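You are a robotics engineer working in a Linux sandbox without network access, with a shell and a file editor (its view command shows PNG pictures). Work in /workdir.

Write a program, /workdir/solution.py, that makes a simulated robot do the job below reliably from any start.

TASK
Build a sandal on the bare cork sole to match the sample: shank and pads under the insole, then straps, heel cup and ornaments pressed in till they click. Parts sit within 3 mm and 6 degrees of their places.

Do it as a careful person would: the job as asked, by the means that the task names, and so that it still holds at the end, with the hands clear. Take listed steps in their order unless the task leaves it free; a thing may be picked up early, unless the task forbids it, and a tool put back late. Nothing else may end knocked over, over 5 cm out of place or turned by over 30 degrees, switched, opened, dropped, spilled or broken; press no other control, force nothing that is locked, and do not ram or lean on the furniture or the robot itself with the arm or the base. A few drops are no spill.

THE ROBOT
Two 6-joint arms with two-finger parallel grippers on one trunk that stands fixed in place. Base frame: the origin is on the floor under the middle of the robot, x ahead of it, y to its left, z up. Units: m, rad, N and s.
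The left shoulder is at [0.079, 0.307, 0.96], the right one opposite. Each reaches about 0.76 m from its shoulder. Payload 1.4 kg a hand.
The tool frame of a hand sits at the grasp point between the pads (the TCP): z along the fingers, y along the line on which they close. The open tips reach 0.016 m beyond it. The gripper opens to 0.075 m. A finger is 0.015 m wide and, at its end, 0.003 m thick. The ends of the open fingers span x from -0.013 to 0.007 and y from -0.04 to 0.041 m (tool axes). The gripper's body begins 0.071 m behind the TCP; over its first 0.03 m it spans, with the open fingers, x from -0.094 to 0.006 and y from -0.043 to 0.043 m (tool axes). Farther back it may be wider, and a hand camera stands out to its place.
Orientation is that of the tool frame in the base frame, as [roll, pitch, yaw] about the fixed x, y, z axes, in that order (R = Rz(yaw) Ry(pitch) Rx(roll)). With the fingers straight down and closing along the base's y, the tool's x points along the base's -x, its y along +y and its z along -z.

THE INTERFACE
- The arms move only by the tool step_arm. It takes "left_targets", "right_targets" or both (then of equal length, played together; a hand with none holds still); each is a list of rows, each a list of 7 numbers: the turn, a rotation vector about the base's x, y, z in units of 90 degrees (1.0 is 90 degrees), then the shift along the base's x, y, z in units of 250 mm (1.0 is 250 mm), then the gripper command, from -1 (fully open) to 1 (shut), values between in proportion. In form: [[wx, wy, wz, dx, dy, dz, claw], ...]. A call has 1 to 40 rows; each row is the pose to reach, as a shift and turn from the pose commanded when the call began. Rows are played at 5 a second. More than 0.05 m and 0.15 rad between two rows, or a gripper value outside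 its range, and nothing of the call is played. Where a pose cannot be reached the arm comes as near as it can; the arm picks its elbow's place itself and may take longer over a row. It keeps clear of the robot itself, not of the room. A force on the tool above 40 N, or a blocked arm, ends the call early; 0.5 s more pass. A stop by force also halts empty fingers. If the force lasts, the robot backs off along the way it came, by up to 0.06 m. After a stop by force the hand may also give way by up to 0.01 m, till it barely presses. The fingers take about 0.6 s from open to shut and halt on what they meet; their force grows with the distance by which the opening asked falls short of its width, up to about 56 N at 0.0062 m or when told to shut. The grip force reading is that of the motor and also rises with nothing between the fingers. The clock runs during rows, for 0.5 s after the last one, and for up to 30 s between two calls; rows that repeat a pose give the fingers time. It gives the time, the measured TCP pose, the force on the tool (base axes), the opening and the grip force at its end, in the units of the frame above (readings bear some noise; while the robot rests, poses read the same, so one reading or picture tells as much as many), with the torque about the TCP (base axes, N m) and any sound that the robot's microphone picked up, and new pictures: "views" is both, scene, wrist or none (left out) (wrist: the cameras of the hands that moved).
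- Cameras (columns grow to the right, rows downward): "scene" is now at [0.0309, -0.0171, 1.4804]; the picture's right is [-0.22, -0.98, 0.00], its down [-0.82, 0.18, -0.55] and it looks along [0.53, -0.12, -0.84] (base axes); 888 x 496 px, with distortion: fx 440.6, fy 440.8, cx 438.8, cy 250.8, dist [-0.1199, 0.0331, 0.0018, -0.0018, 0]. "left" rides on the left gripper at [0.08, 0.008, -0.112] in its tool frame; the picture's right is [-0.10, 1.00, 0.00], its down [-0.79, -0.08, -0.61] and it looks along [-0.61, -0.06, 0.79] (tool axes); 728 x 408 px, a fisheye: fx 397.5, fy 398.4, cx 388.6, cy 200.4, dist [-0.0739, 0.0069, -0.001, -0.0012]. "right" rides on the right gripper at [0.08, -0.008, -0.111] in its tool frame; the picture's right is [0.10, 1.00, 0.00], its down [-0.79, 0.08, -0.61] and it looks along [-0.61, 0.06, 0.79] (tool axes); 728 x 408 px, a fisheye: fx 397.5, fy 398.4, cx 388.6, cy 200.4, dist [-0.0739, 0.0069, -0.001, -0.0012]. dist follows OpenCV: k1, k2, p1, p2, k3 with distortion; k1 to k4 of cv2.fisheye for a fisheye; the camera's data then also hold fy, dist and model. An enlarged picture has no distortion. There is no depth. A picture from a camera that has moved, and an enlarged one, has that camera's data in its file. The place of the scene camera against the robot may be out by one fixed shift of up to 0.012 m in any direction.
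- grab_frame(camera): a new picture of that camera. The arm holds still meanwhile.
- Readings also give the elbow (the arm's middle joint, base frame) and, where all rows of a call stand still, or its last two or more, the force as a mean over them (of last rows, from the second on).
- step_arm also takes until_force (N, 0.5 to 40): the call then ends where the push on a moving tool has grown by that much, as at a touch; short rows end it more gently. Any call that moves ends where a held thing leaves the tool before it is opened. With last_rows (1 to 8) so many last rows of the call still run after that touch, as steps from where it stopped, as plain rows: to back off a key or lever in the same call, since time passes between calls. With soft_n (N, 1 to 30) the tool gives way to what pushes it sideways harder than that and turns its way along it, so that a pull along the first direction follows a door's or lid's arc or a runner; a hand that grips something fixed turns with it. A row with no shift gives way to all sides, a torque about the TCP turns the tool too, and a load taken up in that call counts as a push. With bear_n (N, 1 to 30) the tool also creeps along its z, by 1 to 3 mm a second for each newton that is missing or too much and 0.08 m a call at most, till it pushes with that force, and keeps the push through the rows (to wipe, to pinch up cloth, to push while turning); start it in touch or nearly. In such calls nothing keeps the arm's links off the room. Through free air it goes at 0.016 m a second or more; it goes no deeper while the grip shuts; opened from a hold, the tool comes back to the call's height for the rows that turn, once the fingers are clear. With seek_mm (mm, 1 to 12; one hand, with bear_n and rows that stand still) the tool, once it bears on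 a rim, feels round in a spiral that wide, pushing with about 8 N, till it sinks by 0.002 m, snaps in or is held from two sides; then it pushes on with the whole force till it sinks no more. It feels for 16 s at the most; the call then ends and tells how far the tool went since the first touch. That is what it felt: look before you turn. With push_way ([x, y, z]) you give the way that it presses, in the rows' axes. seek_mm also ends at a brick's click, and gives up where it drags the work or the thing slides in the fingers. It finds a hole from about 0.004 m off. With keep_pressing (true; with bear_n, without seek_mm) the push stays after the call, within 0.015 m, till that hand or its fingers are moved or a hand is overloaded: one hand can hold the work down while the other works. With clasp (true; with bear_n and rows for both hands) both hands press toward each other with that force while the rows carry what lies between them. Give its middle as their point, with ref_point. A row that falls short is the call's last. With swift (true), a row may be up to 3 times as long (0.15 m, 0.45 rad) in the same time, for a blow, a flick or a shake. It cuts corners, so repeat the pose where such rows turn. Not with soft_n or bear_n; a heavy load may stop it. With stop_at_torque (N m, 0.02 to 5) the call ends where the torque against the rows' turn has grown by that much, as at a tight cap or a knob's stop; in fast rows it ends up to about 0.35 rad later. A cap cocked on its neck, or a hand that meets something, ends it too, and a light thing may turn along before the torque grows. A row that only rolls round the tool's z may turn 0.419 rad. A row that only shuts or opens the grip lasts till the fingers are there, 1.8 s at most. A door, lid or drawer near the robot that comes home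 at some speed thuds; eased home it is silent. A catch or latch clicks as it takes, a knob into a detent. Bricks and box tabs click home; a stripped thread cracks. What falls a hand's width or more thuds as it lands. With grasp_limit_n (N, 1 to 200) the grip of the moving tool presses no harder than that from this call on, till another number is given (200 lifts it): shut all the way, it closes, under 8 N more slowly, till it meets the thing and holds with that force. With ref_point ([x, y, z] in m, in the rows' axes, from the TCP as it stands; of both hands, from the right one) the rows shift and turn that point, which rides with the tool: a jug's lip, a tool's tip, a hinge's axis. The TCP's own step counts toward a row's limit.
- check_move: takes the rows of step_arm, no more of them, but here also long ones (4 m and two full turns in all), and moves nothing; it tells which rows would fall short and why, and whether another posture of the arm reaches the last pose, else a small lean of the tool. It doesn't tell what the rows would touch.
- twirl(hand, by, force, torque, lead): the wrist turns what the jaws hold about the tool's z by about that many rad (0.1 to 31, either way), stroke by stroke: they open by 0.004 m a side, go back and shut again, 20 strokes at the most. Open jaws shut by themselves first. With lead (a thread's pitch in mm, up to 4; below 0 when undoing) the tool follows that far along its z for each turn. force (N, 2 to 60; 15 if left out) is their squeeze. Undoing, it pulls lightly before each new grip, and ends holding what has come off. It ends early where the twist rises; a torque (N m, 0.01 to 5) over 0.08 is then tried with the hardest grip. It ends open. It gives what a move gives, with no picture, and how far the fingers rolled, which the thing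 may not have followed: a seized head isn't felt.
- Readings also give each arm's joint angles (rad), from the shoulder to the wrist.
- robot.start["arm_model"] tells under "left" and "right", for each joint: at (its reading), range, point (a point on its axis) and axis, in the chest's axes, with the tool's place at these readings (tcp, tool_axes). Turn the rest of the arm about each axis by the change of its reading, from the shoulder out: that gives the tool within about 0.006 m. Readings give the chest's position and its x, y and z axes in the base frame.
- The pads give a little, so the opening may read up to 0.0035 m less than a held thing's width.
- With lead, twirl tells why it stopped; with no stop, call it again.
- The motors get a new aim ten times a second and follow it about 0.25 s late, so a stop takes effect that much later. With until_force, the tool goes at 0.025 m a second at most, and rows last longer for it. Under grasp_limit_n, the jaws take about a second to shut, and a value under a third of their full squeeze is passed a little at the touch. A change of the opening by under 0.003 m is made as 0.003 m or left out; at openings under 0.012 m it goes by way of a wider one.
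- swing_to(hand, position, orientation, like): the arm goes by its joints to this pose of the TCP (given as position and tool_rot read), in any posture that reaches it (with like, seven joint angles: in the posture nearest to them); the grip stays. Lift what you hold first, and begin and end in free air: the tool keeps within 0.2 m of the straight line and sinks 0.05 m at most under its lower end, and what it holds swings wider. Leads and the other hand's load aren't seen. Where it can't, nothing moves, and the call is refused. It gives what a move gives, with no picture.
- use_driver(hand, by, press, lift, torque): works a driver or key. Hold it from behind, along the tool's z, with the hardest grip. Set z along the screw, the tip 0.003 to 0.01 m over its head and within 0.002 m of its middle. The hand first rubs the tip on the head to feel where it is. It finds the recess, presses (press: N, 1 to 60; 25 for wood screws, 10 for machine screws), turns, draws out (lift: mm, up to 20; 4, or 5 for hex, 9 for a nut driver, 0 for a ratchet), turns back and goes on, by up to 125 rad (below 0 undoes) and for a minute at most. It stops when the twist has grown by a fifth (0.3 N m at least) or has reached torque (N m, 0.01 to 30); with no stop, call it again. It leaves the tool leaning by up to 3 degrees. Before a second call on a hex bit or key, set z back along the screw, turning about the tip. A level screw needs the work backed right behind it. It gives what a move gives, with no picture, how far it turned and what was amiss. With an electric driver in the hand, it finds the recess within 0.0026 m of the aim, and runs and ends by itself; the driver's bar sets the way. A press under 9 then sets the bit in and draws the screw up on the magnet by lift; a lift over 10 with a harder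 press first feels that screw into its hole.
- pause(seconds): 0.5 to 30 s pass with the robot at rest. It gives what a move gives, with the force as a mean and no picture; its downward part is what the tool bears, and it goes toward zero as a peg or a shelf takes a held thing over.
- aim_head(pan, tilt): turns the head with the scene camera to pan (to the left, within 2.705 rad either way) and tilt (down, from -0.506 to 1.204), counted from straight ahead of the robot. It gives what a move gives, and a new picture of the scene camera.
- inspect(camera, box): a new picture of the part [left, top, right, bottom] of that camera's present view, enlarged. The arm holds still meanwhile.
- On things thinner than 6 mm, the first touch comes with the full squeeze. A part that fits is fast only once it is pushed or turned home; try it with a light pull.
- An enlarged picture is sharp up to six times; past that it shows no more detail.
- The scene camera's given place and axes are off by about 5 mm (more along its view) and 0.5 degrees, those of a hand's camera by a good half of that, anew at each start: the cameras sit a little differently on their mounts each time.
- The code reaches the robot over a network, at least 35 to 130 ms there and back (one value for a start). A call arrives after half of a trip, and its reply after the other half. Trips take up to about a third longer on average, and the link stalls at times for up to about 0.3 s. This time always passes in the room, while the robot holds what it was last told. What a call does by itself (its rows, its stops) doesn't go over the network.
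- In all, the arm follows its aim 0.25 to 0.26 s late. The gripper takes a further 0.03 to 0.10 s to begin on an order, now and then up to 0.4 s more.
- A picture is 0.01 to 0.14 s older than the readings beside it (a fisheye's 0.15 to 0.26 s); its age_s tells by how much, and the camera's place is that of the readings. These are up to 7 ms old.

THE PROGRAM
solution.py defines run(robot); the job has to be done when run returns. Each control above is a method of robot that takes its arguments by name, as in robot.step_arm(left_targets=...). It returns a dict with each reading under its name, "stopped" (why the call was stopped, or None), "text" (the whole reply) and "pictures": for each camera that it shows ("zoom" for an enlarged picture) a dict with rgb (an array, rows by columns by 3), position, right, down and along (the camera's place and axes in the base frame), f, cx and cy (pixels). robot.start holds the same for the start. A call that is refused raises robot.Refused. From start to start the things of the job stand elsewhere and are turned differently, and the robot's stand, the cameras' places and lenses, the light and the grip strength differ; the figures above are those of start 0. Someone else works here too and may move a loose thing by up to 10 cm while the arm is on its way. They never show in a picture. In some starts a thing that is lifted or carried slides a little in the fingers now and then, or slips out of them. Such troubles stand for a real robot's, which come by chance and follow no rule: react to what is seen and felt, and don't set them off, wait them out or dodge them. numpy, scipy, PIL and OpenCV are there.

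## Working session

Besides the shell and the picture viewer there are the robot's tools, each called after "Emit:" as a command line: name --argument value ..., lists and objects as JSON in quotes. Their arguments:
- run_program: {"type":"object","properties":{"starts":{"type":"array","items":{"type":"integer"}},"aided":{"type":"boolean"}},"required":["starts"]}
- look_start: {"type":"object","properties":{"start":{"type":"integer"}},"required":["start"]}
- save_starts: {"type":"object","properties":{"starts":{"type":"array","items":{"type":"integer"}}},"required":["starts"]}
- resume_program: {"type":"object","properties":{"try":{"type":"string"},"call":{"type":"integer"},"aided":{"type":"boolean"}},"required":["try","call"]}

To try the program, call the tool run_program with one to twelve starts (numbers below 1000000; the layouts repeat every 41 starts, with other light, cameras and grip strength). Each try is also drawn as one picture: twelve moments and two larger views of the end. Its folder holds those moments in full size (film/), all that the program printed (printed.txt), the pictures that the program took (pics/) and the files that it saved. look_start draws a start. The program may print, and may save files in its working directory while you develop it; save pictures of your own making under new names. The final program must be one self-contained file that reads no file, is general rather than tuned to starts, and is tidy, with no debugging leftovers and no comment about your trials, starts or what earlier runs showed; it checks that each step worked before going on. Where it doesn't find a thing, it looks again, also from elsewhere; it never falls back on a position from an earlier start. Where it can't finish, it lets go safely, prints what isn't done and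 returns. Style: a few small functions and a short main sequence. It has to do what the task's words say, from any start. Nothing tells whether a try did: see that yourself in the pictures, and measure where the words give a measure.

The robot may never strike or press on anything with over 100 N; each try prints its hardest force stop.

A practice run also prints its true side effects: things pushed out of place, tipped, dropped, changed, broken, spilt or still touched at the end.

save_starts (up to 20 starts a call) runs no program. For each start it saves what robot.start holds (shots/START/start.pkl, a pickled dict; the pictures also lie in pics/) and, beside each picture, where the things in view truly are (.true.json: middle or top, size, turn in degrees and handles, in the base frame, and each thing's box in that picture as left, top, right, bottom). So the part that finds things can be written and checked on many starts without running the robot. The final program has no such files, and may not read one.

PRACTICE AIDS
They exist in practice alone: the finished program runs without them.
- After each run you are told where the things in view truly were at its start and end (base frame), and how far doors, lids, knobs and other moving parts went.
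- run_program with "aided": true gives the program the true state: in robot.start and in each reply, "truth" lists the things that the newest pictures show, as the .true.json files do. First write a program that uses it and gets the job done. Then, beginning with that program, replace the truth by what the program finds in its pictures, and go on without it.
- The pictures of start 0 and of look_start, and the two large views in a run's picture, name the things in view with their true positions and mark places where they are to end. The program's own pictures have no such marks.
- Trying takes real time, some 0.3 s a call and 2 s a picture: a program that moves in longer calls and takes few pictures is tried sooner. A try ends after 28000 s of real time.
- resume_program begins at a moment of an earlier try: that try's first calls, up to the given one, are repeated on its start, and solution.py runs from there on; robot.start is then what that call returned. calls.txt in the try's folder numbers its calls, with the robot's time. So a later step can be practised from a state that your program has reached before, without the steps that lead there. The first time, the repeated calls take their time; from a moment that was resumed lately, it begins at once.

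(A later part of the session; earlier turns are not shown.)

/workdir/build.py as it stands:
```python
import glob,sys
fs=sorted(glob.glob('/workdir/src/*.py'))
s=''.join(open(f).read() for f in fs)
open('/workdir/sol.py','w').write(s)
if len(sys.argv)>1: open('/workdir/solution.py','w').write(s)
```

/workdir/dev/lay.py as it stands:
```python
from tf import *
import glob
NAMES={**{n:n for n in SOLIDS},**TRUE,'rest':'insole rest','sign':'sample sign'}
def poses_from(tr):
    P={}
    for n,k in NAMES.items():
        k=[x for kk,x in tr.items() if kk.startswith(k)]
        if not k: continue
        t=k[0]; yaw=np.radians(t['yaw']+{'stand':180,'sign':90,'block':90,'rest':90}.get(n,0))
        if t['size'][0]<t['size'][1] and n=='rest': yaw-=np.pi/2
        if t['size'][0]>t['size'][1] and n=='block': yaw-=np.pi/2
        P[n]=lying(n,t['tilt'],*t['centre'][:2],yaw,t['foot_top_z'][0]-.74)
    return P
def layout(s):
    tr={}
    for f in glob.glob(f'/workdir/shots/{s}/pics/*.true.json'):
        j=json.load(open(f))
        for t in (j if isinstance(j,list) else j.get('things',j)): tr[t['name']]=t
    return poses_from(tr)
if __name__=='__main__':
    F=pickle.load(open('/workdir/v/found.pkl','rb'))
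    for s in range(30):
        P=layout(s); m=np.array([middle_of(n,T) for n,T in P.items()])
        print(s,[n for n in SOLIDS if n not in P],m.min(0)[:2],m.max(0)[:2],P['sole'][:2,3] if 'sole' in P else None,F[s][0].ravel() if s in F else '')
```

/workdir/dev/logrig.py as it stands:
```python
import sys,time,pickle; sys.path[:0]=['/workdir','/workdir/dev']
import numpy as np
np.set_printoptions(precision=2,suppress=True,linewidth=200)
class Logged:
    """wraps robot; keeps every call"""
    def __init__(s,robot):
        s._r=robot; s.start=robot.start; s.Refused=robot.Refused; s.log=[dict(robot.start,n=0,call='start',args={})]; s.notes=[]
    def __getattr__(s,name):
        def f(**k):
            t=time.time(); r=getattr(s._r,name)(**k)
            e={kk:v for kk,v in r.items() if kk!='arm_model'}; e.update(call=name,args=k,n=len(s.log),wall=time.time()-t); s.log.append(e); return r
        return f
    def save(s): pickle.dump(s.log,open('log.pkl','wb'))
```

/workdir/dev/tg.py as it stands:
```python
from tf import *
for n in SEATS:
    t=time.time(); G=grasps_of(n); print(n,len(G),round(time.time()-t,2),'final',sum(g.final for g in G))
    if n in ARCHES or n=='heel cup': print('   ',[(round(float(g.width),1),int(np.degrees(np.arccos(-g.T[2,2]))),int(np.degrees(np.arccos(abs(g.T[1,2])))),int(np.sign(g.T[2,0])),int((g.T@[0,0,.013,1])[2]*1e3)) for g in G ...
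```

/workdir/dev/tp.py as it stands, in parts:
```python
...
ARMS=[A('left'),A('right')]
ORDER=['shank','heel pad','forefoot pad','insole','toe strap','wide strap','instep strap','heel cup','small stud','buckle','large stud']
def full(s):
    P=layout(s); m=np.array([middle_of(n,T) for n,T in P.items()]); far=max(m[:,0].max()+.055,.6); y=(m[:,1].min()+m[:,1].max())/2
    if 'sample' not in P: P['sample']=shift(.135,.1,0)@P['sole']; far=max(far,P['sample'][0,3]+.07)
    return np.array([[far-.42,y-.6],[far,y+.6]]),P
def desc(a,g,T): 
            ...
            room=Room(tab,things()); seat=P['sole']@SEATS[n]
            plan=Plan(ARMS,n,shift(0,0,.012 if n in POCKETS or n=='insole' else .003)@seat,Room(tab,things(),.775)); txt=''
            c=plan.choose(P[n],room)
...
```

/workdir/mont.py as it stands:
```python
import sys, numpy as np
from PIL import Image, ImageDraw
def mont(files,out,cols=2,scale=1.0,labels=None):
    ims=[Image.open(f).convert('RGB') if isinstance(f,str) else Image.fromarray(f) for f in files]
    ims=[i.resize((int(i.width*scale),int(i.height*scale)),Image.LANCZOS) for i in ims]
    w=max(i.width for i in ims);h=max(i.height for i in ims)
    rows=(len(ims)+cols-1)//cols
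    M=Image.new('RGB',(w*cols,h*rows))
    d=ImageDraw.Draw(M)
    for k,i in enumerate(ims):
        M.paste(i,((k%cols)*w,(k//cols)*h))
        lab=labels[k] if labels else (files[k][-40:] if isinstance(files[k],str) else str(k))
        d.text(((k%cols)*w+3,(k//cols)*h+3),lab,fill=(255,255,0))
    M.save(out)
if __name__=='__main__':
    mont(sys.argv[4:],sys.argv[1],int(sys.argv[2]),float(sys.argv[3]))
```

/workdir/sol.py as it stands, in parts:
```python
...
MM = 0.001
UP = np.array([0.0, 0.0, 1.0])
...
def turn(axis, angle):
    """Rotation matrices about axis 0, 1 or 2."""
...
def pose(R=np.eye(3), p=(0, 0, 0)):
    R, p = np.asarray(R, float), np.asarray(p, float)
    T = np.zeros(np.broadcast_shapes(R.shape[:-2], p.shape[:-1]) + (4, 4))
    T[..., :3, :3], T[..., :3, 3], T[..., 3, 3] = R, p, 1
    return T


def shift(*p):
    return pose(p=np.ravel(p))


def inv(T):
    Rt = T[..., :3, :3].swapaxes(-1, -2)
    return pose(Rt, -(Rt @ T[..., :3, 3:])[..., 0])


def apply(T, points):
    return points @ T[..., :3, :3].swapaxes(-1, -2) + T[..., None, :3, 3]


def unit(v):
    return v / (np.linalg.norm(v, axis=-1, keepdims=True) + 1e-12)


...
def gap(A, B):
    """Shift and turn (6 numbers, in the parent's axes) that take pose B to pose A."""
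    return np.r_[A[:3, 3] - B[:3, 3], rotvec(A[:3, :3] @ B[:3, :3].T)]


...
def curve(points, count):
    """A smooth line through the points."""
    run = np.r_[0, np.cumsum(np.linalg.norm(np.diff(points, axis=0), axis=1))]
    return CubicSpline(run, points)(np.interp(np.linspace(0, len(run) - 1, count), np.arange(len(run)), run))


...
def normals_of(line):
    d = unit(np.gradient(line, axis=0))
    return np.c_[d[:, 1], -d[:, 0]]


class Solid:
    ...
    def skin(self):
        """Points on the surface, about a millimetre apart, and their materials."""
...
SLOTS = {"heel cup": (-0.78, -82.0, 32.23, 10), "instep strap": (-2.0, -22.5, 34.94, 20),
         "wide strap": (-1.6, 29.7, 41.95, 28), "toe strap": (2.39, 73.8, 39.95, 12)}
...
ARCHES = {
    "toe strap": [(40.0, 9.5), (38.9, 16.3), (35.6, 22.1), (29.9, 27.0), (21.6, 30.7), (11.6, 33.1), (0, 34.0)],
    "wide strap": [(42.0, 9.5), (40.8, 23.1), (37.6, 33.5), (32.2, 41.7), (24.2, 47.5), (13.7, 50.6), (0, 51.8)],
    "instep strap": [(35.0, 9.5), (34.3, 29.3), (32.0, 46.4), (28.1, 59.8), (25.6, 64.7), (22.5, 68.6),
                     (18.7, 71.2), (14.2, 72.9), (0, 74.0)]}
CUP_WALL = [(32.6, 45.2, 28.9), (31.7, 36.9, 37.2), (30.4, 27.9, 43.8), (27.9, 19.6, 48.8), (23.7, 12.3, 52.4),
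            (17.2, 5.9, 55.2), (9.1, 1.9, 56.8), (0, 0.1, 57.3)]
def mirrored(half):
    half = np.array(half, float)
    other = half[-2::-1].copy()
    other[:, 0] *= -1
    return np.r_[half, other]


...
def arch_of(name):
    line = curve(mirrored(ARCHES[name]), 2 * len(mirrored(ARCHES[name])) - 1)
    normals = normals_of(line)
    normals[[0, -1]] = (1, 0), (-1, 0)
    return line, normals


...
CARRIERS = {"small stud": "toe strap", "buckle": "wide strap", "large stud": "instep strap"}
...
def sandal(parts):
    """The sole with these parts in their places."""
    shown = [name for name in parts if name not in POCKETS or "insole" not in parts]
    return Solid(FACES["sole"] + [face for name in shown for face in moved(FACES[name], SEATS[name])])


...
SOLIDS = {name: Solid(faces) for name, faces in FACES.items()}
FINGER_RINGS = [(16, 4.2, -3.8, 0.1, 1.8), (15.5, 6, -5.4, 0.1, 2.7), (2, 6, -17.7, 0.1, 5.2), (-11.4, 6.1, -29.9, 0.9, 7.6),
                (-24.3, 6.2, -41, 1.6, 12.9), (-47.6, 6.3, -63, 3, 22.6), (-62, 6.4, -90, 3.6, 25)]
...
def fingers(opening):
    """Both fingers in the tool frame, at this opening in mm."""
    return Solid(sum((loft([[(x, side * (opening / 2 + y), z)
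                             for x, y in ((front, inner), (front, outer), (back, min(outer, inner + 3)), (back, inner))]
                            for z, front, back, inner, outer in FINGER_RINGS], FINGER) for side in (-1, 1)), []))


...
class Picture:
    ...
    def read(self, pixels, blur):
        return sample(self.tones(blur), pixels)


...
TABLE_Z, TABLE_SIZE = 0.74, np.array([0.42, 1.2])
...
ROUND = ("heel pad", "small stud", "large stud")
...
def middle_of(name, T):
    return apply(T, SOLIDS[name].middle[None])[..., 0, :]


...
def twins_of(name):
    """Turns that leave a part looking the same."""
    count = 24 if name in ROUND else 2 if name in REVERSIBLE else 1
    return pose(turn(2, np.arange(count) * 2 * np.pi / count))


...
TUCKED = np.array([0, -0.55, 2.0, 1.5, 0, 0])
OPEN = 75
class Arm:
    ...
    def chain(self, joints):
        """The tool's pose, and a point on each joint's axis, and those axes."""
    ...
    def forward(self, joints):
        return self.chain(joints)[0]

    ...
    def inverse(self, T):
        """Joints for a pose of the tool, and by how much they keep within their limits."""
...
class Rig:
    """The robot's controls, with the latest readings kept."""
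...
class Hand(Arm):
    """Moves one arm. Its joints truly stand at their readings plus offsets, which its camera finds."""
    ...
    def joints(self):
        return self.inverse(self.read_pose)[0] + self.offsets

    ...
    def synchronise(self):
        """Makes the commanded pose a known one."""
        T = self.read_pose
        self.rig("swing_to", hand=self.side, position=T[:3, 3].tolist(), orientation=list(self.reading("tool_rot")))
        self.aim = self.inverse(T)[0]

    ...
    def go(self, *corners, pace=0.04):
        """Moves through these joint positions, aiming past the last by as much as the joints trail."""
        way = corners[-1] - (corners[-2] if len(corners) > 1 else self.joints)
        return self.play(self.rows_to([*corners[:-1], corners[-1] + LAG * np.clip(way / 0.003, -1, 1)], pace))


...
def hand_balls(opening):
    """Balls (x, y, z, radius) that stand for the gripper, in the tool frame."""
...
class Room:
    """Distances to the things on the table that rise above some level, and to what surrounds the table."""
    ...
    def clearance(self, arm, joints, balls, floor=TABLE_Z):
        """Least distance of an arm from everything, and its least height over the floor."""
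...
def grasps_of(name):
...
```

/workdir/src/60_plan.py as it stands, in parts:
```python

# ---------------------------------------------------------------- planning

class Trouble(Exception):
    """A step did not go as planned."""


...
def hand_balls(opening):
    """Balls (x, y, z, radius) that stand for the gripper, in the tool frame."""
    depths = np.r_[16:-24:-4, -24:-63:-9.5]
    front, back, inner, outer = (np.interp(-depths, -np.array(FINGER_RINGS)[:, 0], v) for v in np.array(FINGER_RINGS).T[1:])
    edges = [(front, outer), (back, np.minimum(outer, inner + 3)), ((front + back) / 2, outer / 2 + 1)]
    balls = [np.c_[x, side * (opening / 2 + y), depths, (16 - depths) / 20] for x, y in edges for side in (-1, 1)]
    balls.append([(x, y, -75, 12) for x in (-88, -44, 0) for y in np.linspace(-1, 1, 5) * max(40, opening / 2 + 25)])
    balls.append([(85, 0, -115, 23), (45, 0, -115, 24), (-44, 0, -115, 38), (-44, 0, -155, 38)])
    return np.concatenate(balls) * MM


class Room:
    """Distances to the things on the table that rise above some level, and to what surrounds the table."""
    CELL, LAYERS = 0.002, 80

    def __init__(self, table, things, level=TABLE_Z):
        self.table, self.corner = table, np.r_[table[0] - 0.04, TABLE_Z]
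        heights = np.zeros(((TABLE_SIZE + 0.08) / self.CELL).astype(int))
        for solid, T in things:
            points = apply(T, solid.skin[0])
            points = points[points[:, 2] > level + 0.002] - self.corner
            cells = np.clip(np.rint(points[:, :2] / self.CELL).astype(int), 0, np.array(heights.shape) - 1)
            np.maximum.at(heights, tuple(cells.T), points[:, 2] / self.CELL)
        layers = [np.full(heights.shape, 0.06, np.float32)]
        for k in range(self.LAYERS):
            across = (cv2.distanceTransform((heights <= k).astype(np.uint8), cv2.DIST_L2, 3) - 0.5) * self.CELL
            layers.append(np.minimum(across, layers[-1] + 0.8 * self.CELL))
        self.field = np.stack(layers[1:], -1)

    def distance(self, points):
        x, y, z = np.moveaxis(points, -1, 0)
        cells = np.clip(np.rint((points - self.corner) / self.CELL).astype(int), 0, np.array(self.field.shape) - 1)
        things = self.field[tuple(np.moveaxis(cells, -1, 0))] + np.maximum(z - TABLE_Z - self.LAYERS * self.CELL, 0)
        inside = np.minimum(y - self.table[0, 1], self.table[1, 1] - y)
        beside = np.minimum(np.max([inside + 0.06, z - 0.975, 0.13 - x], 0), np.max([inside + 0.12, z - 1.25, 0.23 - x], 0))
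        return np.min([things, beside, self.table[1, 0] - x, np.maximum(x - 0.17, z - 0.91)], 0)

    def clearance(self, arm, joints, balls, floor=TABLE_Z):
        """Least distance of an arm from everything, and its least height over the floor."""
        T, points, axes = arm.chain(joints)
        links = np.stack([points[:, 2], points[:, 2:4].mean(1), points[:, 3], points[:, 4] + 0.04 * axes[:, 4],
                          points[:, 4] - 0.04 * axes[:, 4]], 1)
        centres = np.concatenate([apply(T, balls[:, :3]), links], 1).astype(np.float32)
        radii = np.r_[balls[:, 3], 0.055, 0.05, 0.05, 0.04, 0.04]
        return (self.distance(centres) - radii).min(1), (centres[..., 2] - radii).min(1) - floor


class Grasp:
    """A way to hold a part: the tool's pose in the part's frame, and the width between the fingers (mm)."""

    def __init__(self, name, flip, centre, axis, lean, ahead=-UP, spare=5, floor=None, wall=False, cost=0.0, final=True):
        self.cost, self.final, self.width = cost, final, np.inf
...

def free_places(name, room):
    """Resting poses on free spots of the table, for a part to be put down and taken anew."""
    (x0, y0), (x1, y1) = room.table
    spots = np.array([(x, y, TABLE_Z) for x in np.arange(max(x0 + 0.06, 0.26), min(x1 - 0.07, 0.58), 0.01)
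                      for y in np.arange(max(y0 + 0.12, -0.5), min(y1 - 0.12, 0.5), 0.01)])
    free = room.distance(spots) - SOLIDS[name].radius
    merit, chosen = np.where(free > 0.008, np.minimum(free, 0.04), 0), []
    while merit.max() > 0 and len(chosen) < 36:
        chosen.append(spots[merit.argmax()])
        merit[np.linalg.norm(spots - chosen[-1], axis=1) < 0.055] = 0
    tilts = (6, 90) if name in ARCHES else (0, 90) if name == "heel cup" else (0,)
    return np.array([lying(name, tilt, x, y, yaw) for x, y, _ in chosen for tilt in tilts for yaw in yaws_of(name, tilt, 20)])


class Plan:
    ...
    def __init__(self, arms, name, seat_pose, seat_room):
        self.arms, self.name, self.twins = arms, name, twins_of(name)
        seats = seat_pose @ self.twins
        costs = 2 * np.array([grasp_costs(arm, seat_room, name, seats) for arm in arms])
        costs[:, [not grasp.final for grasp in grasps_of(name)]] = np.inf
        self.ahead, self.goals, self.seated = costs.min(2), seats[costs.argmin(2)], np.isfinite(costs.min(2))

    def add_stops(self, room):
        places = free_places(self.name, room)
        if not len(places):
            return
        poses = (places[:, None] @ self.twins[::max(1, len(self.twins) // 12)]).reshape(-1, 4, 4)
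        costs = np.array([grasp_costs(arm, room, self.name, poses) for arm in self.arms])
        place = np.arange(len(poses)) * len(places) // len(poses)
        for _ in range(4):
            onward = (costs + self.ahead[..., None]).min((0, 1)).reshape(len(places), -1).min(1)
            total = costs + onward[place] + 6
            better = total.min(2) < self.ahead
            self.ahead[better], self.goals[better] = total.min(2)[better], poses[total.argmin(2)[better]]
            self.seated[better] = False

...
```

```bash
cd /workdir/dev && cat > tp2.py <<'E'
from tp import *
for s,n in [(0,'heel cup'),(7,'shank'),(7,'heel pad'),(12,'shank'),(14,'shank'),(16,'shank'),(16,'heel pad'),(17,'heel pad'),(18,'insole'),(23,'heel pad'),(24,'forefoot pad'),(27,'shank'),(27,'heel pad'),(27,'forefoot pad'),(27,'buckle')]:
    tab,P=full(s); built=tuple(ORDER[:ORDER.index(n)]); T=P[n]
    if n=='heel cup': T=shift(0,0,.003)@P['sole']@SEATS[n]
    things=[(sandal(built) if k=='sole' else SOLIDS[k],X) for k,X in P.items() if k!=n and k not in built]
    low=apply(T,SOLIDS[n].points)[:,2].min(); room=Room(tab,things,max(low,.775*(n=='heel cup')))
    print(s,n,middle_of(n,T),np.degrees(np.arctan2(T[1,0],T[0,0])).round(),'sole',P['sole'][:2,3],np.degrees(np.arctan2(P['sole'][1,0],P['sole'][0,0])).round(),tab.ravel())
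    for a in ARMS:
        R=[]
        for g in grasps_of(n):
            tools=T@twins_of(n)@g.T; u,play=a.inverse(tools); f,h=room.clearance(a,u,hand_balls(g.opening),low)
            p2=np.minimum(a.inverse(tools@shift(0,0,-.04))[1],a.inverse(shift(0,0,.03)@tools)[1])
            R+=[(min(p-.09,q-.07,(ff-.002)*30,(hh-.0005)*30),p,q,ff*1e3,hh*1e3,np.degrees(np.arccos(-t[2,2]))) for p,q,ff,hh,t in zip(play,p2,f,h,tools)]
        print('   ',a.side,np.array(max(R)),sum(r[0]>0 for r in R))
E
python3 tp2.py
```

```text
0 heel cup [ 0.57  -0.041  0.796] -180.0 sole [ 0.569 -0.141] -180.0 [ 0.354 -0.748  0.774  0.451]
    left [-0.078  0.021 -0.008 38.07  20.163 50.   ] 0
    right [-0.004  0.111  0.07   1.86  21.002 40.   ] 0
7 shank [0.553 0.379 0.755] -177.0 sole [0.476 0.107] -178.0 [ 0.275 -0.621  0.695  0.579]
    left [ 0.064  0.297  0.25  19.329  2.646 20.   ] 14
    right [-1.343 -1.253 -1.248 -6.6    9.216 40.   ] 0
7 heel pad [0.627 0.329 0.744] 88.0 sole [0.476 0.107] -178.0 [ 0.275 -0.621  0.695  0.579]
    left [-0.126  0.01  -0.015 -2.2    4.967 30.   ] 0
    right [ -1.042  -0.952  -0.941 -13.     13.141  40.   ] 0
12 shank [0.574 0.149 0.755] 155.0 sole [ 0.417 -0.076] 50.0 [ 0.275 -0.683  0.695  0.517]
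    left [-0.068  0.04   0.002 18.603  2.5   10.   ] 0
    right [-0.047  0.043  0.036  2.027  2.866 50.   ] 0
14 shank [0.407 0.232 0.755] 160.0 sole [0.384 0.025] 178.0 [ 0.225 -0.611  0.645  0.589]
    left [ 0.074  0.499  0.433 19.2    2.967 30.   ] 28
    right [-0.06   0.21   0.191 -0.     3.274 40.   ] 0
16 shank [0.482 0.245 0.755] -163.0 sole [0.35  0.057] 176.0 [ 0.18  -0.584  0.6    0.616]
    left [-0.126  0.843  0.79  -2.2    2.967 30.   ] 0
    right [ -0.537  -0.447  -0.444 -14.74    4.978  40.   ] 0
16 heel pad [0.194 0.158 0.744] -179.0 sole [0.35  0.057] 176.0 [ 0.18  -0.584  0.6    0.616]
    left [-0.193  0.418  0.262 -4.425  4.931 40.   ] 0
    right [-0.193 -0.088 -0.088 -4.425  4.931 40.   ] 0
17 heel pad [0.179 0.298 0.744] -18.0 sole [0.381 0.194] -176.0 [ 0.18  -0.555  0.6    0.644]
    left [-0.193  0.655  0.489 -4.425  4.931 40.   ] 0
    right [ -0.463  -0.035  -0.035 -13.426   4.931  40.   ] 0
18 insole [0.235 0.177 0.756] 179.0 sole [0.372 0.012] 179.0 [ 0.18  -0.618  0.6    0.582]
    left [-0.259  0.742  0.576 -6.627  1.367 30.   ] 0
    right [-0.281  0.563  0.563 -7.369  1.366 50.   ] 0
23 heel pad [0.578 0.152 0.744] 167.0 sole [ 0.419 -0.086] 180.0 [ 0.225 -0.674  0.645  0.525]
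    left [-0.096  0.094  0.094 -1.2    4.931 40.   ] 0
    right [-0.179  0.108  0.107 -3.95   4.866 50.   ] 0
24 forefoot pad [0.629 0.217 0.744] 41.0 sole [ 0.467 -0.037] -179.0 [ 0.275 -0.689  0.695  0.511]
    left [-0.057  0.673  0.666  0.11   4.866 50.   ] 0
    right [ -0.78   -0.536  -0.537 -24.      6.332  50.   ] 0
27 shank [0.665 0.427 0.755] 156.0 sole [0.515 0.22 ] 93.0 [ 0.365 -0.537  0.785  0.663]
    left [-0.368 -0.27  -0.298 -1.6    0.035 30.   ] 0
    right [-1.865 -1.775 -1.77  -2.6   12.889 40.   ] 0
27 heel pad [0.57  0.363 0.744] 93.0 sole [0.515 0.22 ] 93.0 [ 0.365 -0.537  0.785  0.663]
    left [-0.051  0.235  0.169  0.31   4.866 50.   ] 0
    right [ -1.     -0.91   -0.91  -13.     12.562  40.   ] 0
27 forefoot pad [0.633 0.338 0.744] -86.0 sole [0.515 0.22 ] 93.0 [ 0.365 -0.537  0.785  0.663]
    left [-0.179  0.727  0.712 -3.95   5.274 40.   ] 0
    right [ -1.594  -1.504  -1.497 -13.     14.362  40.   ] 0
27 buckle [ 0.73  -0.157  0.762] 174.0 sole [0.515 0.22 ] 93.0 [ 0.365 -0.537  0.785  0.663]
    left [-0.934 -0.844 -0.841 51.7    8.204 40.   ] 0
    right [-0.02   0.07   0.06  47.794  4.261 50.   ] 0
```

```bash
cd /workdir && python3 mont.py v/m.png 2 0.95 shots/17/pics/000_scene.png shots/18/pics/000_scene.png shots/16/pics/000_scene.png shots/27/pics/000_scene.png; cd dev; python3 - <<'E'
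from lay import *
for s in range(30):
    P=layout(s)
    if 'sample' in P: print(s,(P['sample'][:2,3]-P['sole'][:2,3]).round(2),end='; ')
E
```

```text
2 [0.14 0.02]; 3 [ 0.13 -0.01]; 4 [ 0.12 -0.  ]; 5 [0.14 0.11]; 9 [ 0.13 -0.03]; 10 [0.2 0. ]; 11 [ 0.14 -0.01]; 12 [0.2  0.03]; 13 [0.13 0.11]; 14 [ 0.16 -0.02]; 15 [0.14 0.  ]; 17 [ 0.14 -0.1 ]; 18 [0.14 0.05]; 19 [0.13 0.09]; 20 [0.13 0.05]; 21 [ 0.13 -0.04]; 25 [0.17 0.05]; 26 [ 0.14 -0.  ]; 28 [0.13 0.01]; 
```

View /workdir/v/m.png

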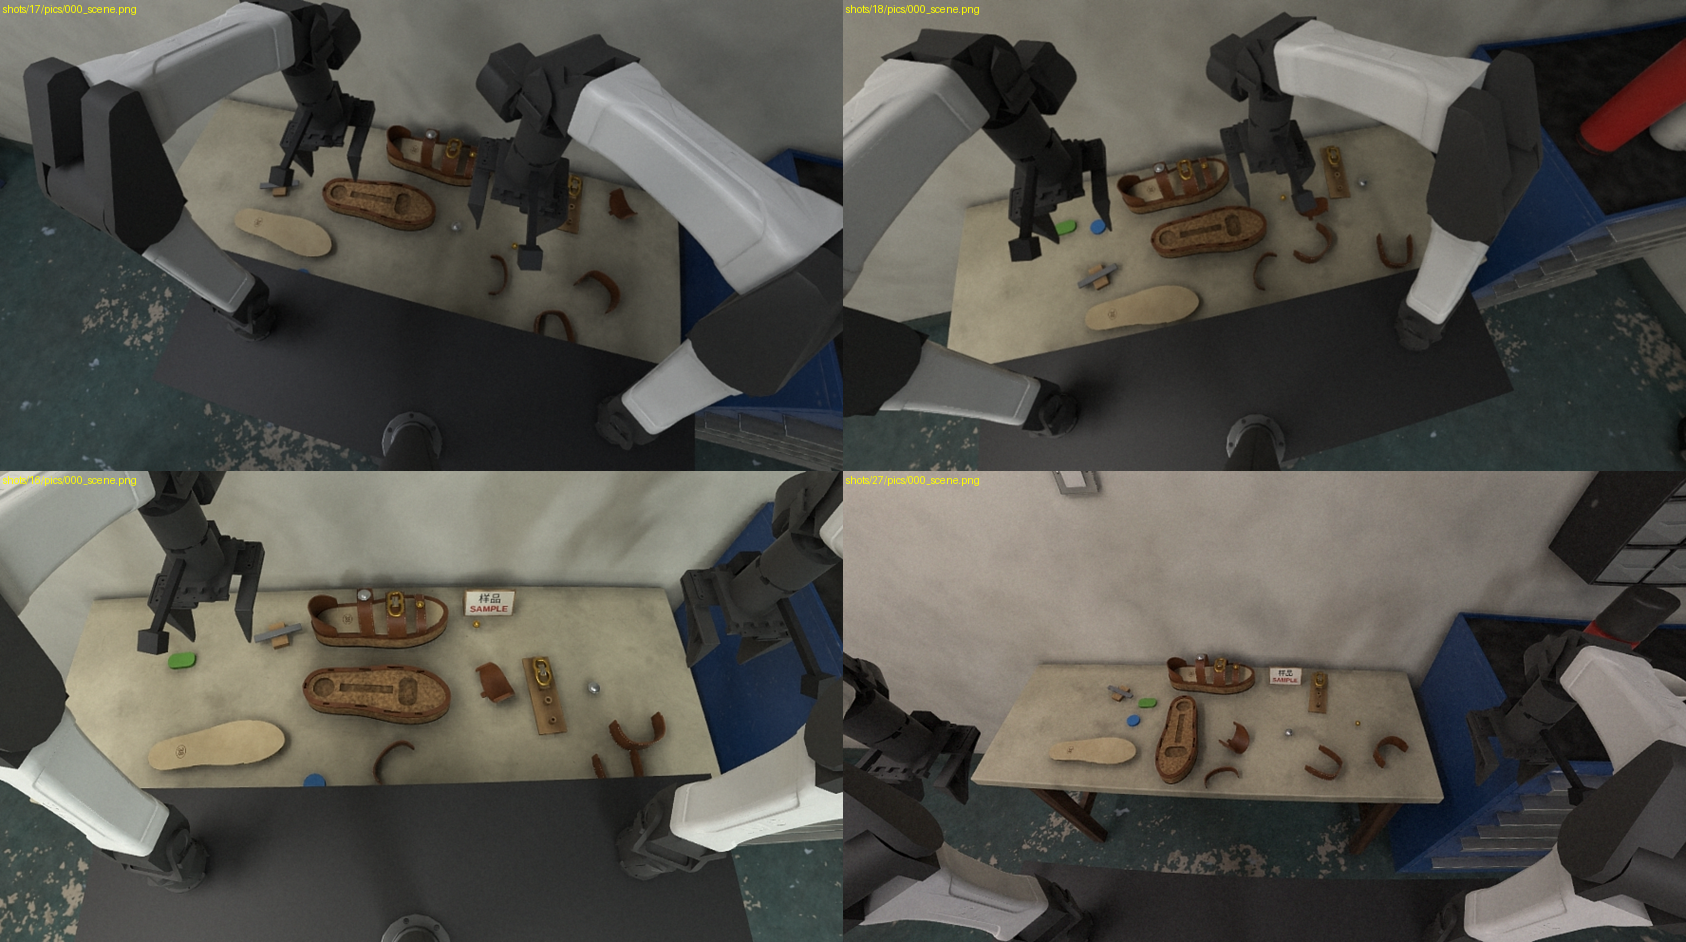

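```bash
cd /workdir && ls runs/011_start8/film | head -20; python3 -c "
from PIL import Image
i=Image.open('runs/011_start8/film.png'); print(i.size)"
```

```text
00_0s.png
01_0s.png
02_4s.png
03_4s.png
04_4s.png
05_11s.png
06_11s.png
07_18s.png
08_18s.png
09_18s.png
10_20s.png
11_20s.png
(1280, 1000)
```

View /workdir/runs/011_start8/film.png

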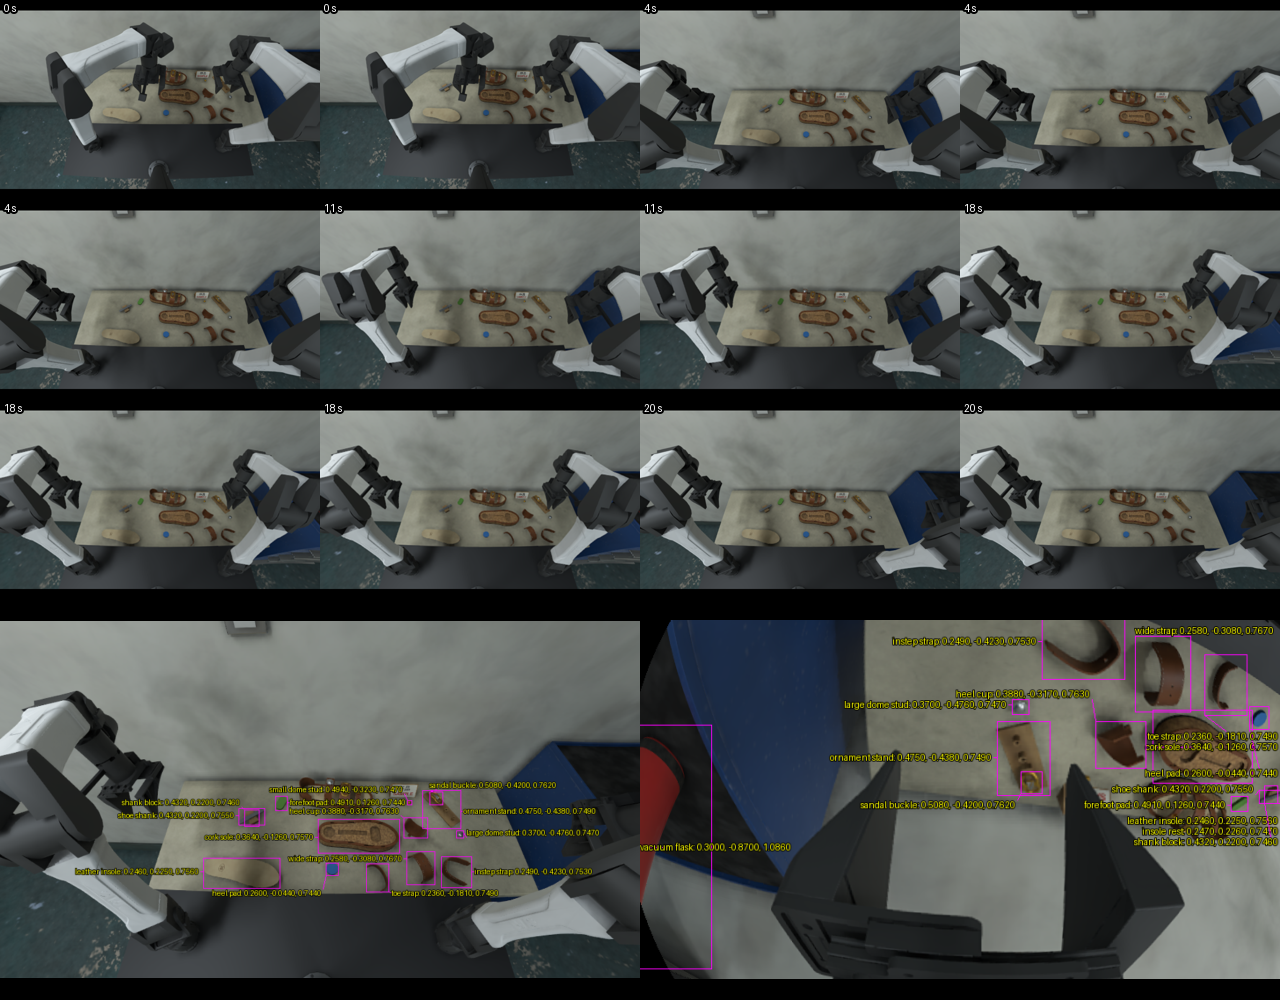

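```bash
cd /workdir && cat > solution.py <<'E'
import sys; sys.path[:0]=['/workdir','/workdir/dev']
from sol import *
from logrig import *
DOWN=np.diag([-1.,1,-1])
def run(robot):
    R=Logged(robot)
    try:
        rig=Rig(R); H=[Hand(rig,s) for s in('left','right')]
        for h in H:
            h.synchronise(); u=TUCKED.copy(); u[0]=h.joints[0]; v=TUCKED.copy(); v[0]=h.outward*1.1
            h.go(u,v)
        h=H[0]; h.go(TUCKED)
        for y,yaw,tilt,z in ((0.05,0,0,.755),(0.05,-90,0,.755),(0.1,0,20,.755),(0.1,0,35,.755),(0.1,-90,20,.755),(0.3,0,20,.755),(0.3,90,25,.755),(0.05,0,0,.85),(0.05,0,0,.9)):
            Rm=turn(1,np.radians(tilt))@turn(2,np.radians(yaw))@DOWN
            xs=np.arange(.34,.1,-.01); Ts=[pose(Rm,[.34,y,.93])]+[pose(Rm,[x,y,z]) for x in xs]
            start=h.forward(h.aim); rows=[np.r_[d[3:]/(np.pi/2),d[:3]/.25,-1].tolist() for d in (gap(T,start) for T in Ts)]
            play=[round(float(h.inverse(T)[1]),2) for T in Ts]
            r=rig('check_move',left_targets=rows); print((y,yaw,tilt,z),'first play<0 row',next((i+1 for i,p in enumerate(play) if p<0),None),r['text'][:420])
        T=pose(turn(1,.35)@turn(2,np.radians(-115))@DOWN,[.36,.1,.88]); u,p=h.inverse(T); print(u,p)
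        if p>0: h.go(u); rig('grab_frame',camera='left')
        T=pose(turn(1,.5)@turn(2,np.radians(-130))@DOWN,[.33,.0,.86]); u,p=h.inverse(T); print(u,p)
        if p>0: h.go(u); rig('grab_frame',camera='left')
    finally: R.save()
E
```

```text
(no output)
```

Emit:
run_program --starts '[17]' --aided true

```text
start 17: the program ran to its end; ended at 18 s after 17 calls; force stops 0; side effects: none; picture: runs/013_start17/film.png
truly, at the start (base frame, m): cork sole middle [0.381, 0.194, 0.757], turned -176.0 degrees; shoe shank middle [0.369, 0.43, 0.755], turned -160.0 degrees; heel pad middle [0.179, 0.298, 0.744], turned -18.0 degrees; forefoot pad middle [0.543, 0.408, 0.744], turned 93.0 degrees; leather insole middle [0.263, 0.375, 0.756], turned 177.0 degrees; heel cup middle [0.519, -0.341, 0.763], turned 36.0 degrees; toe strap middle [0.287, -0.09, 0.749], turned 8.0 degrees; wide strap middle [0.309, -0.298, 0.757], turned 60.0 degrees; instep strap middle [0.201, -0.214, 0.753], turned 106.0 degrees; small dome stud middle [0.362, -0.114, 0.747], turned -101.0 degrees; sandal buckle middle [0.542, -0.224, 0.762], turned 180.0 degrees; large dome stud middle [0.373, 0.017, 0.747], turned -110.0 degrees; insole rest middle [0.263, 0.376, 0.747], turned -93.0 degrees; shank block middle [0.369, 0.43, 0.746], turned -70.0 degrees; finished sandal middle [0.526, 0.093, 0.795], turned 179.0 degrees; sample sign middle [0.54, -0.105, 0.765], turned -90.0 degrees
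truly, at the end (base frame, m): cork sole middle [0.381, 0.194, 0.757], turned -176.0 degrees; heel pad middle [0.179, 0.298, 0.744], turned -18.0 degrees; leather insole middle [0.263, 0.375, 0.756], turned 177.0 degrees; heel cup middle [0.519, -0.341, 0.763], turned 36.0 degrees; toe strap middle [0.287, -0.09, 0.749], turned 8.0 degrees; wide strap middle [0.309, -0.298, 0.757], turned 60.0 degrees; instep strap middle [0.201, -0.214, 0.753], turned 106.0 degrees; small dome stud middle [0.362, -0.114, 0.747], turned -101.0 degrees; sandal buckle middle [0.542, -0.224, 0.762], turned 180.0 degrees; large dome stud middle [0.373, 0.017, 0.747], turned -110.0 degrees; finished sandal middle [0.526, 0.093, 0.795], turned 179.0 degrees; sample sign middle [0.54, -0.105, 0.765], turned -90.0 degrees; insole rest middle [0.263, 0.376, 0.747], turned -93.0 degrees; vacuum flask middle [0.3, -0.67, 1.086], turned 0.0 degrees; flask cup middle [0.3, -0.67, 1.192], turned 0.0 degrees; ornament stand middle [0.504, -0.224, 0.749], turned -90.0 degrees
(0.05, 0, 0, 0.755) first play<0 row None left hand would fall short: row 20, 21, 22, 23, 24, 25 (row 20: the arm would meet the robot's body; short by 0.011 m and 0.0 rad; no clear posture reaches the last pose from here)
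(0.05, -90, 0, 0.755) first play<0 row None left hand would fall short: row 14, 15, 16, 17, 18, 19, 20, 21, 22, 23, 24, 25 (row 14: the arm would meet the robot's body; short by 0.007 m and 0.0 rad; no clear posture reaches the last pose from here)
(0.1, 0, 20, 0.755) first play<0 row 1 left hand would fall short: row 1, 21, 22, 23, 24, 25 (row 1: joint 4 at its end (1 is at the shoulder); short by 0.012 m and 0.035 rad; no clear posture reaches the last pose from here)
(0.1, 0, 35, 0.755) first play<0 row 1 left hand would fall short: row 1, 2, 22, 23, 24, 25 (row 1: joint 4 at its end (1 is at the shoulder); short by 0.09 m and 0.279 rad; no clear posture reaches the last pose from here; it does with the tool turned by [0.0, 0.524, 0.0] rad about the base axes)
(0.1, -90, 20, 0.755) first play<0 row 1 left hand would fall short: row 1, 16, 17, 18, 19, 20, 21, 22, 23, 24, 25 (row 1: joint 4 at its end (1 is at the shoulder); short by 0.009 m and 0.052 rad; no clear posture reaches the last pose from here)
(0.3, 0, 20, 0.755) first play<0 row None left hand would fall short: row 21, 22, 23, 24, 25 (row 21: the arm would meet the robot's body; short by 0.007 m and 0.0 rad; no clear posture reaches the last pose from here)
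(0.3, 90, 25, 0.755) first play<0 row 1 left hand would fall short: row 1, 17, 18, 19, 20, 21, 22, 23, 24, 25 (row 1: joint 4 at its end (1 is at the shoulder); short by 0.01 m and 0.087 rad; no clear posture reaches the last pose from here)
(0.05, 0, 0, 0.85) first play<0 row None left hand would fall short: row 20, 21, 22, 23, 24, 25 (row 20: the arm would meet the robot's body; short by 0.011 m and 0.0 rad; no clear posture reaches the last pose from here)
(0.05, 0, 0, 0.9) first play<0 row None every row is in reach
[-0.62  0.7   1.31  1.43 -0.2   1.42] 0.11090319894034018
[-0.8   0.99  0.89  1.63 -0.35  1.54] -0.09266141644290293
```

```bash
cd /workdir && ls runs/013_start17/pics/*.png
```

```text
runs/013_start17/pics/000_left.png
runs/013_start17/pics/000_right.png
runs/013_start17/pics/000_scene.png
runs/013_start17/pics/020_left.png
```

View /workdir/runs/013_start17/pics/017_left.png

```text
The path /workdir/runs/013_start17/pics/017_left.png does not exist. Please provide a valid path.
```

View /workdir/runs/013_start17/pics/020_left.png

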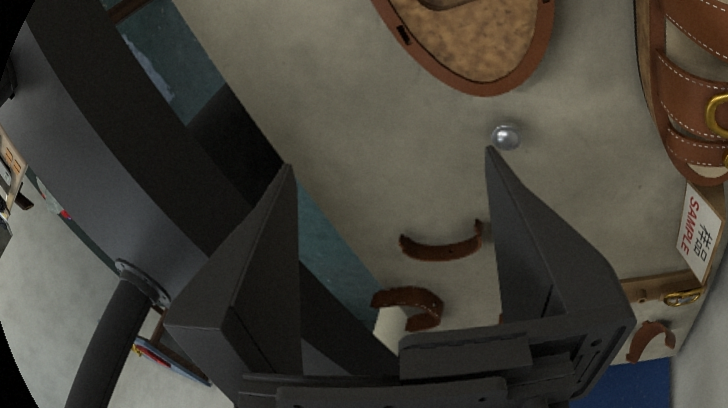

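```bash
cd /workdir
python3 - <<'E'
s=open('src/60_plan.py').read()
a=s.index('class Room:'); b=s.index('def free_places')
new='''class Room:
    """Distances to the things on the table, to the wall, to the furniture beside the table and to the robot's plate."""
    CELL, LAYERS = 0.002, 80

    def __init__(self, table, things):
        self.table, self.corner = table, np.r_[table[0] - 0.04, TABLE_Z]
        heights = np.zeros(((TABLE_SIZE + 0.08) / self.CELL).astype(int))
        for solid, T in things:
            points = (apply(T, solid.skin[0]) - self.corner) / self.CELL
            cells = np.clip(np.rint(points[:, :2]).astype(int), 0, np.array(heights.shape) - 1)
            np.maximum.at(heights, tuple(cells.T), points[:, 2] - 1)
        layers = [np.full(heights.shape, 0.06, np.float32)]
        for k in range(self.LAYERS):
            across = (cv2.distanceTransform((heights <= k).astype(np.uint8), cv2.DIST_L2, 3) - 0.5) * self.CELL
            layers.append(np.minimum(across, layers[-1] + 0.8 * self.CELL))
        self.field = np.stack(layers[1:], -1)

    def distance(self, points):
        x, y, z = np.moveaxis(points, -1, 0)
        cells = np.clip(np.rint((points - self.corner) / self.CELL).astype(int), 0, np.array(self.field.shape) - 1)
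        things = self.field[tuple(np.moveaxis(cells, -1, 0))] + np.maximum(z - TABLE_Z - self.LAYERS * self.CELL, 0)
        inside = np.minimum(y - self.table[0, 1], self.table[1, 1] - y)
        beside = np.minimum(np.max([inside + 0.06, z - 0.975, 0.13 - x], 0), np.max([inside + 0.12, z - 1.25, 0.23 - x], 0))
        plate = np.hypot(np.maximum(x - 0.16, 0), np.maximum(np.abs(z - 0.84) - 0.045, 0)) - 0.002
        return np.min([things, beside, self.table[1, 0] - x, plate], 0)

    def clearance(self, arm, joints, balls):
        """Least distance of an arm from everything, and its least height over the table."""
        T, points, axes = arm.chain(joints)
        links = np.stack([points[:, 2], points[:, 2:4].mean(1), points[:, 3], points[:, 4] + 0.04 * axes[:, 4],
                          points[:, 4] - 0.04 * axes[:, 4]], 1)
        centres = np.concatenate([apply(T, balls[:, :3]), links], 1).astype(np.float32)
        radii = np.r_[balls[:, 3], 0.055, 0.05, 0.05, 0.04, 0.04]
        return (self.distance(centres) - radii).min(1), (centres[..., 2] - radii).min(1) - TABLE_Z


class Grasp:
    """A way to hold a part: the tool's pose in the part's frame, and the width between the fingers (mm)."""

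    def __init__(self, name, flip, centre, axis, lean, ahead=-UP, spare=5, floor=None, wall=False, cost=0.0, final=True):
        self.cost, self.final, self.width = cost, final, np.inf
        for _ in range(4 if wall else 1):
            y = unit(np.array(axis, float))
            z = Rotation.from_rotvec(y * np.radians(lean)).apply(unit(ahead - y * (y @ ahead)))
            R = np.c_[np.cross(y, z) * flip, y * flip, z]
            self.T = pose(R, (np.array(centre) - 13 * z) * MM)
            if floor is not None:
                self.T[2, 3] += floor * MM - apply(self.T, fingers(0).points)[:, 2].min()
            held = self.between(name, 20 if wall else 80)
            if len(held) < 12:
                return
            if wall:
                normal = R @ np.linalg.svd(held - held.mean(0), full_matrices=False)[2][2]
                axis = normal * np.sign(normal @ y)
        low, high = held[:, 1].min(), held[:, 1].max()
        self.T = self.T @ shift(0, (low + high) / 2 * MM, 0)
        if held[:, 2].min() > -50 and (high - low < 6.5 or not wall):
            self.width, self.opening = high - low, round(min(OPEN, high - low + 2 * spare))

    def between(self, name, reach):
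        """Points of the part (mm, tool frame) that lie in the fingers' way."""
        x, y, z = points = apply(inv(self.T), SOLIDS[name].skin[0]).T / MM
        rings = np.array(FINGER_RINGS)
        back, outer = (np.interp(-z, -rings[:, 0], rings[:, k]) for k in (2, 4))
        return points.T[(z < 16) & (x < 6) & (x > back) & (np.abs(y) < reach / 2 + outer)]


def strap_grasps(name):
    """From above by the edges; by the wall while it lies on an edge; and by a leg, aslant, to stand it up."""
    (line, normals), edge = arch_of(name), SLOTS[name][3] / 2 + 3
    yield from (dict(centre=(0, 0, line[:, 1].max() - 5), axis=(0, 1, 0), lean=lean, spare=4) for lean in LEANS)
    legs = [(0, z, slant) for z in (9, 12, 17, 24, 32) for slant in (47, 51, 55) if z < 0.5 * line[:, 1].max()]
    walls = [(i, line[i, 1], slant) for i in np.linspace(1, len(line) // 2, 5).astype(int) for slant in (-30, -15, 0, 15, 30)]
    for (i, z, slant), side in itertools.product(legs + walls, (1, -1)):
        yield dict(centre=(line[i, 0], side * (edge - (edge / 2.2 if slant > 30 else 9)), z), lean=side * slant, wall=True,
                   axis=(normals[i, 0], 0, normals[i, 1]), ahead=np.array([0, -side, 0]), spare=4, final=False)


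def cup_grasps():
    """Across both sides, or by the rim."""
    for lean in (*LEANS, -45, -60, -75, -90, -105, -120):
        yield dict(centre=(0, 35, 24), axis=(1, 0, 0), lean=lean, final=lean > -55)
    wall = curve(mirrored(CUP_WALL), 29)
    for i, lean in itertools.product((2, 5, 8, 11, 14, 17, 20, 23, 26), range(-75, 76, 15)):
        yield dict(centre=wall[i] - 8 * UP, axis=(*normals_of(wall)[i], 0), lean=lean, spare=4, wall=True, cost=2,
                   final=7 < i < 21)


def plain_grasps(name):
    """Square to the part's sides; or askew, where there is no other way to reach it."""
    centre, floor, axes = {
        "shank": ((0, 0, 0), 2.5, (0,)), "heel pad": ((0, 0, 0), 4.5, (0,)), "forefoot pad": ((0, 0, 0), 4.5, (90, 0, 35, -35)),
        "insole": ((-2, -18, 0), 1, (1.7,)), "buckle": ((0, 0, 0), 3.5, (90, 0, 65, -65))}.get(name, ((0, 0, 0), 6, (0,)))
    for (rank, yaw), lean in itertools.product(enumerate(axes), LEANS):
        yield dict(centre=centre, axis=turn(2, np.radians(yaw))[:, 0], lean=lean, floor=floor, cost=1.5 * rank, final=rank < 2)
    if name == "shank":
        for y, slope, lean in itertools.product((-27, 27), (-30, -20, -10, 10, 20, 30), (-25, 0, 25)):
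            yield dict(centre=(0, y, 0), axis=turn(1, np.radians(slope))[:, 0], lean=lean, cost=abs(slope) / 10, final=False)
    elif name == "insole":
        for slope, lean in itertools.product((-12, -6, 6, 12), (-20, 0, 20)):
            yield dict(centre=(-2, -18, -abs(slope) / 2), axis=(1, 0.03, np.radians(slope)), lean=lean, cost=3, final=False)
    elif name in CARRIERS and name in ROUND:
        yield from (dict(centre=(0, 0, 8), axis=(1, 0, 0), lean=lean, cost=0.5, final=False) for lean in range(-180, 180, 15))


@functools.cache
def grasps_of(name):
    ways = strap_grasps(name) if name in ARCHES else cup_grasps() if name == "heel cup" else plain_grasps(name)
    grasps = [Grasp(name, flip, **way) for way in ways for flip in (1, -1)]
    return [grasp for grasp in grasps if grasp.width < OPEN - 4]


def posture_costs(arm, room, tools, opening):
    """Cost of bringing the tool to each of these poses; infinite where that cannot be done."""
    costs, can = np.full(len(tools), np.inf), np.flatnonzero(tools[:, 2, 2] < -0.5)
    joints, play = arm.inverse(tools[can])
    can, joints, play = (v[play > 0.06] for v in (can, joints, play))
    play = np.min([play, arm.inverse(tools[can] @ shift(0, 0, -0.04))[1], arm.inverse(shift(0, 0, 0.02) @ tools[can])[1]], 0)
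    can, joints, play = (v[play > 0.04] for v in (can, joints, play))
    if len(can):
        free, height = room.clearance(arm, joints, hand_balls(opening))
        cost = 4 * (1 + tools[can, 2, 2]) + 0.08 / play + 0.006 / np.maximum(free, 1e-4) + 0.001 / np.maximum(height, 1e-4)
        costs[can] = np.where((free > 0.001) & (height > 0.0005), cost, np.inf)
    return costs


def grasp_costs(arms, room, name, poses):
    """Costs by arm, grasp and pose of the part."""
    return np.array([[g.cost + posture_costs(arm, room, poses @ g.T, g.opening) for g in grasps_of(name)] for arm in arms])


'''
s=s[:a]+new+s[b:]
s=s.replace("np.array([grasp_costs(arm, seat_room, name, seats) for arm in arms])","grasp_costs(arms, seat_room, name, seats)")
s=s.replace("np.array([grasp_costs(arm, room, self.name, poses) for arm in self.arms])","grasp_costs(self.arms, room, self.name, poses)")
s=s.replace("for y in np.linspace(-1, 1, 5) * max(40, opening / 2 + 25)]","for y in np.linspace(-1, 1, 5) * max(35, opening / 2 + 15)]")
s=s.replace('''class Trouble(Exception):''','''LEANS = range(-50, 51, 10)


class Trouble(Exception):''').replace("planning\n\nLEANS","planning\n\nLEANS")
open('src/60_plan.py','w').write(s)
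s=open('dev/tp.py').read()
s=s.replace("Room(tab,things(),.775))","room)").replace("else .003)","else .005)")
s=s.replace("    if 'sample' not in P: P['sample']=shift(.135,.1,0)@P['sole']; far=max(far,P['sample'][0,3]+.07)\n","    far=max(far,P['sole'][0,3]+.2)\n    for k in('block','rest','stand'):\n        if k in P: P[k]=shift(0,0,-.002)@P[k]\n")
open('dev/tp.py','w').write(s)
E
python3 build.py; cd dev; python3 tg.py | grep -v "^  "; (python3 tp.py 0 1 2 3 4 5 6 7 8 9 10 11 12 13 14 > /tmp/a.txt & python3 tp.py 15 16 17 18 19 20 21 22 23 24 25 26 27 28 29 > /tmp/b.txt; wait); cat /tmp/a.txt /tmp/b.txt | grep -c .;  cat /tmp/a.txt /tmp/b.txt | grep "FAIL\|^0 \|^1[278] \|^27 "
```

```text
shank 92 0.04 final 20
heel pad 20 0.01 final 20
forefoot pad 80 0.04 final 40
insole 42 0.09 final 20
toe strap 95 0.28 final 22
wide strap 120 0.52 final 22
instep strap 137 0.55 final 22
heel cup 146 0.69 final 84
small stud 68 0.03 final 20
buckle 80 0.08 final 40
large stud 68 0.03 final 20
30
0 17 s shank 16:l20>20,r30>30 | heel p 6:l40>40 | forefo 12:l20>20,r30>30 | insole 7:r40>40 | toe st 19:r15>15,r47>39,r21>20 | wide s 11:l47>38,r21>20 | instep 18:r0>0,l47>37,r31>30 | heel c 10:r50>40 | small  4:r20>20 | buckle 6:r40>40 | large  4:r30>30
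12 13 s shank FAIL | heel p 6:l40>40 | forefo 3:l0>0 | insole 4:l20>20 | toe st 12:l47>42,l6>0 | wide s 11:r47>37,r12>10 | instep 11:r47>37,r12>10 | heel c 14:r15>15,r50>40 | large  3:r10>10
17 13 s shank 4:l0>0 | heel p FAIL | forefo 9:l30>30 | insole 3:l0>0 | toe st 12:r47>42,l6>0 | wide s 17:r1>1,r47>37,l6>0 | instep 17:r0>0,r47>38,l6>0 | heel c 19:r30>30,r40>50,l0>0 | small  3:l0>0 | buckle 6:r40>40 | large  3:l10>10
18 13 s shank 4:l0>0 | heel p 3:l10>10 | forefo 3:l10>10 | insole 3:l0>0 | toe st 18:r1>1,r47>39,r6>0 | wide s 12:r47>37,r12>10 | instep 17:r15>15,l47>38,l12>10 | heel c 14:r0>0,r50>40 | small  3:r0>0 | buckle 4:r20>20 | large  3:r10>10
27 13 s shank 9:l50>50 | heel p 5:l30>30 | forefo 9:l30>30 | insole 3:l10>10 | toe st 18:l1>1,l47>39,l6>0 | wide s 18:r1>1,l47>37,l12>10 | instep 11:r47>37,l6>0 | heel c 12:r50>40,l20>20 | small  7:r40>40 | buckle 14:r50>50,l0>0 | large  5:l30>30
```

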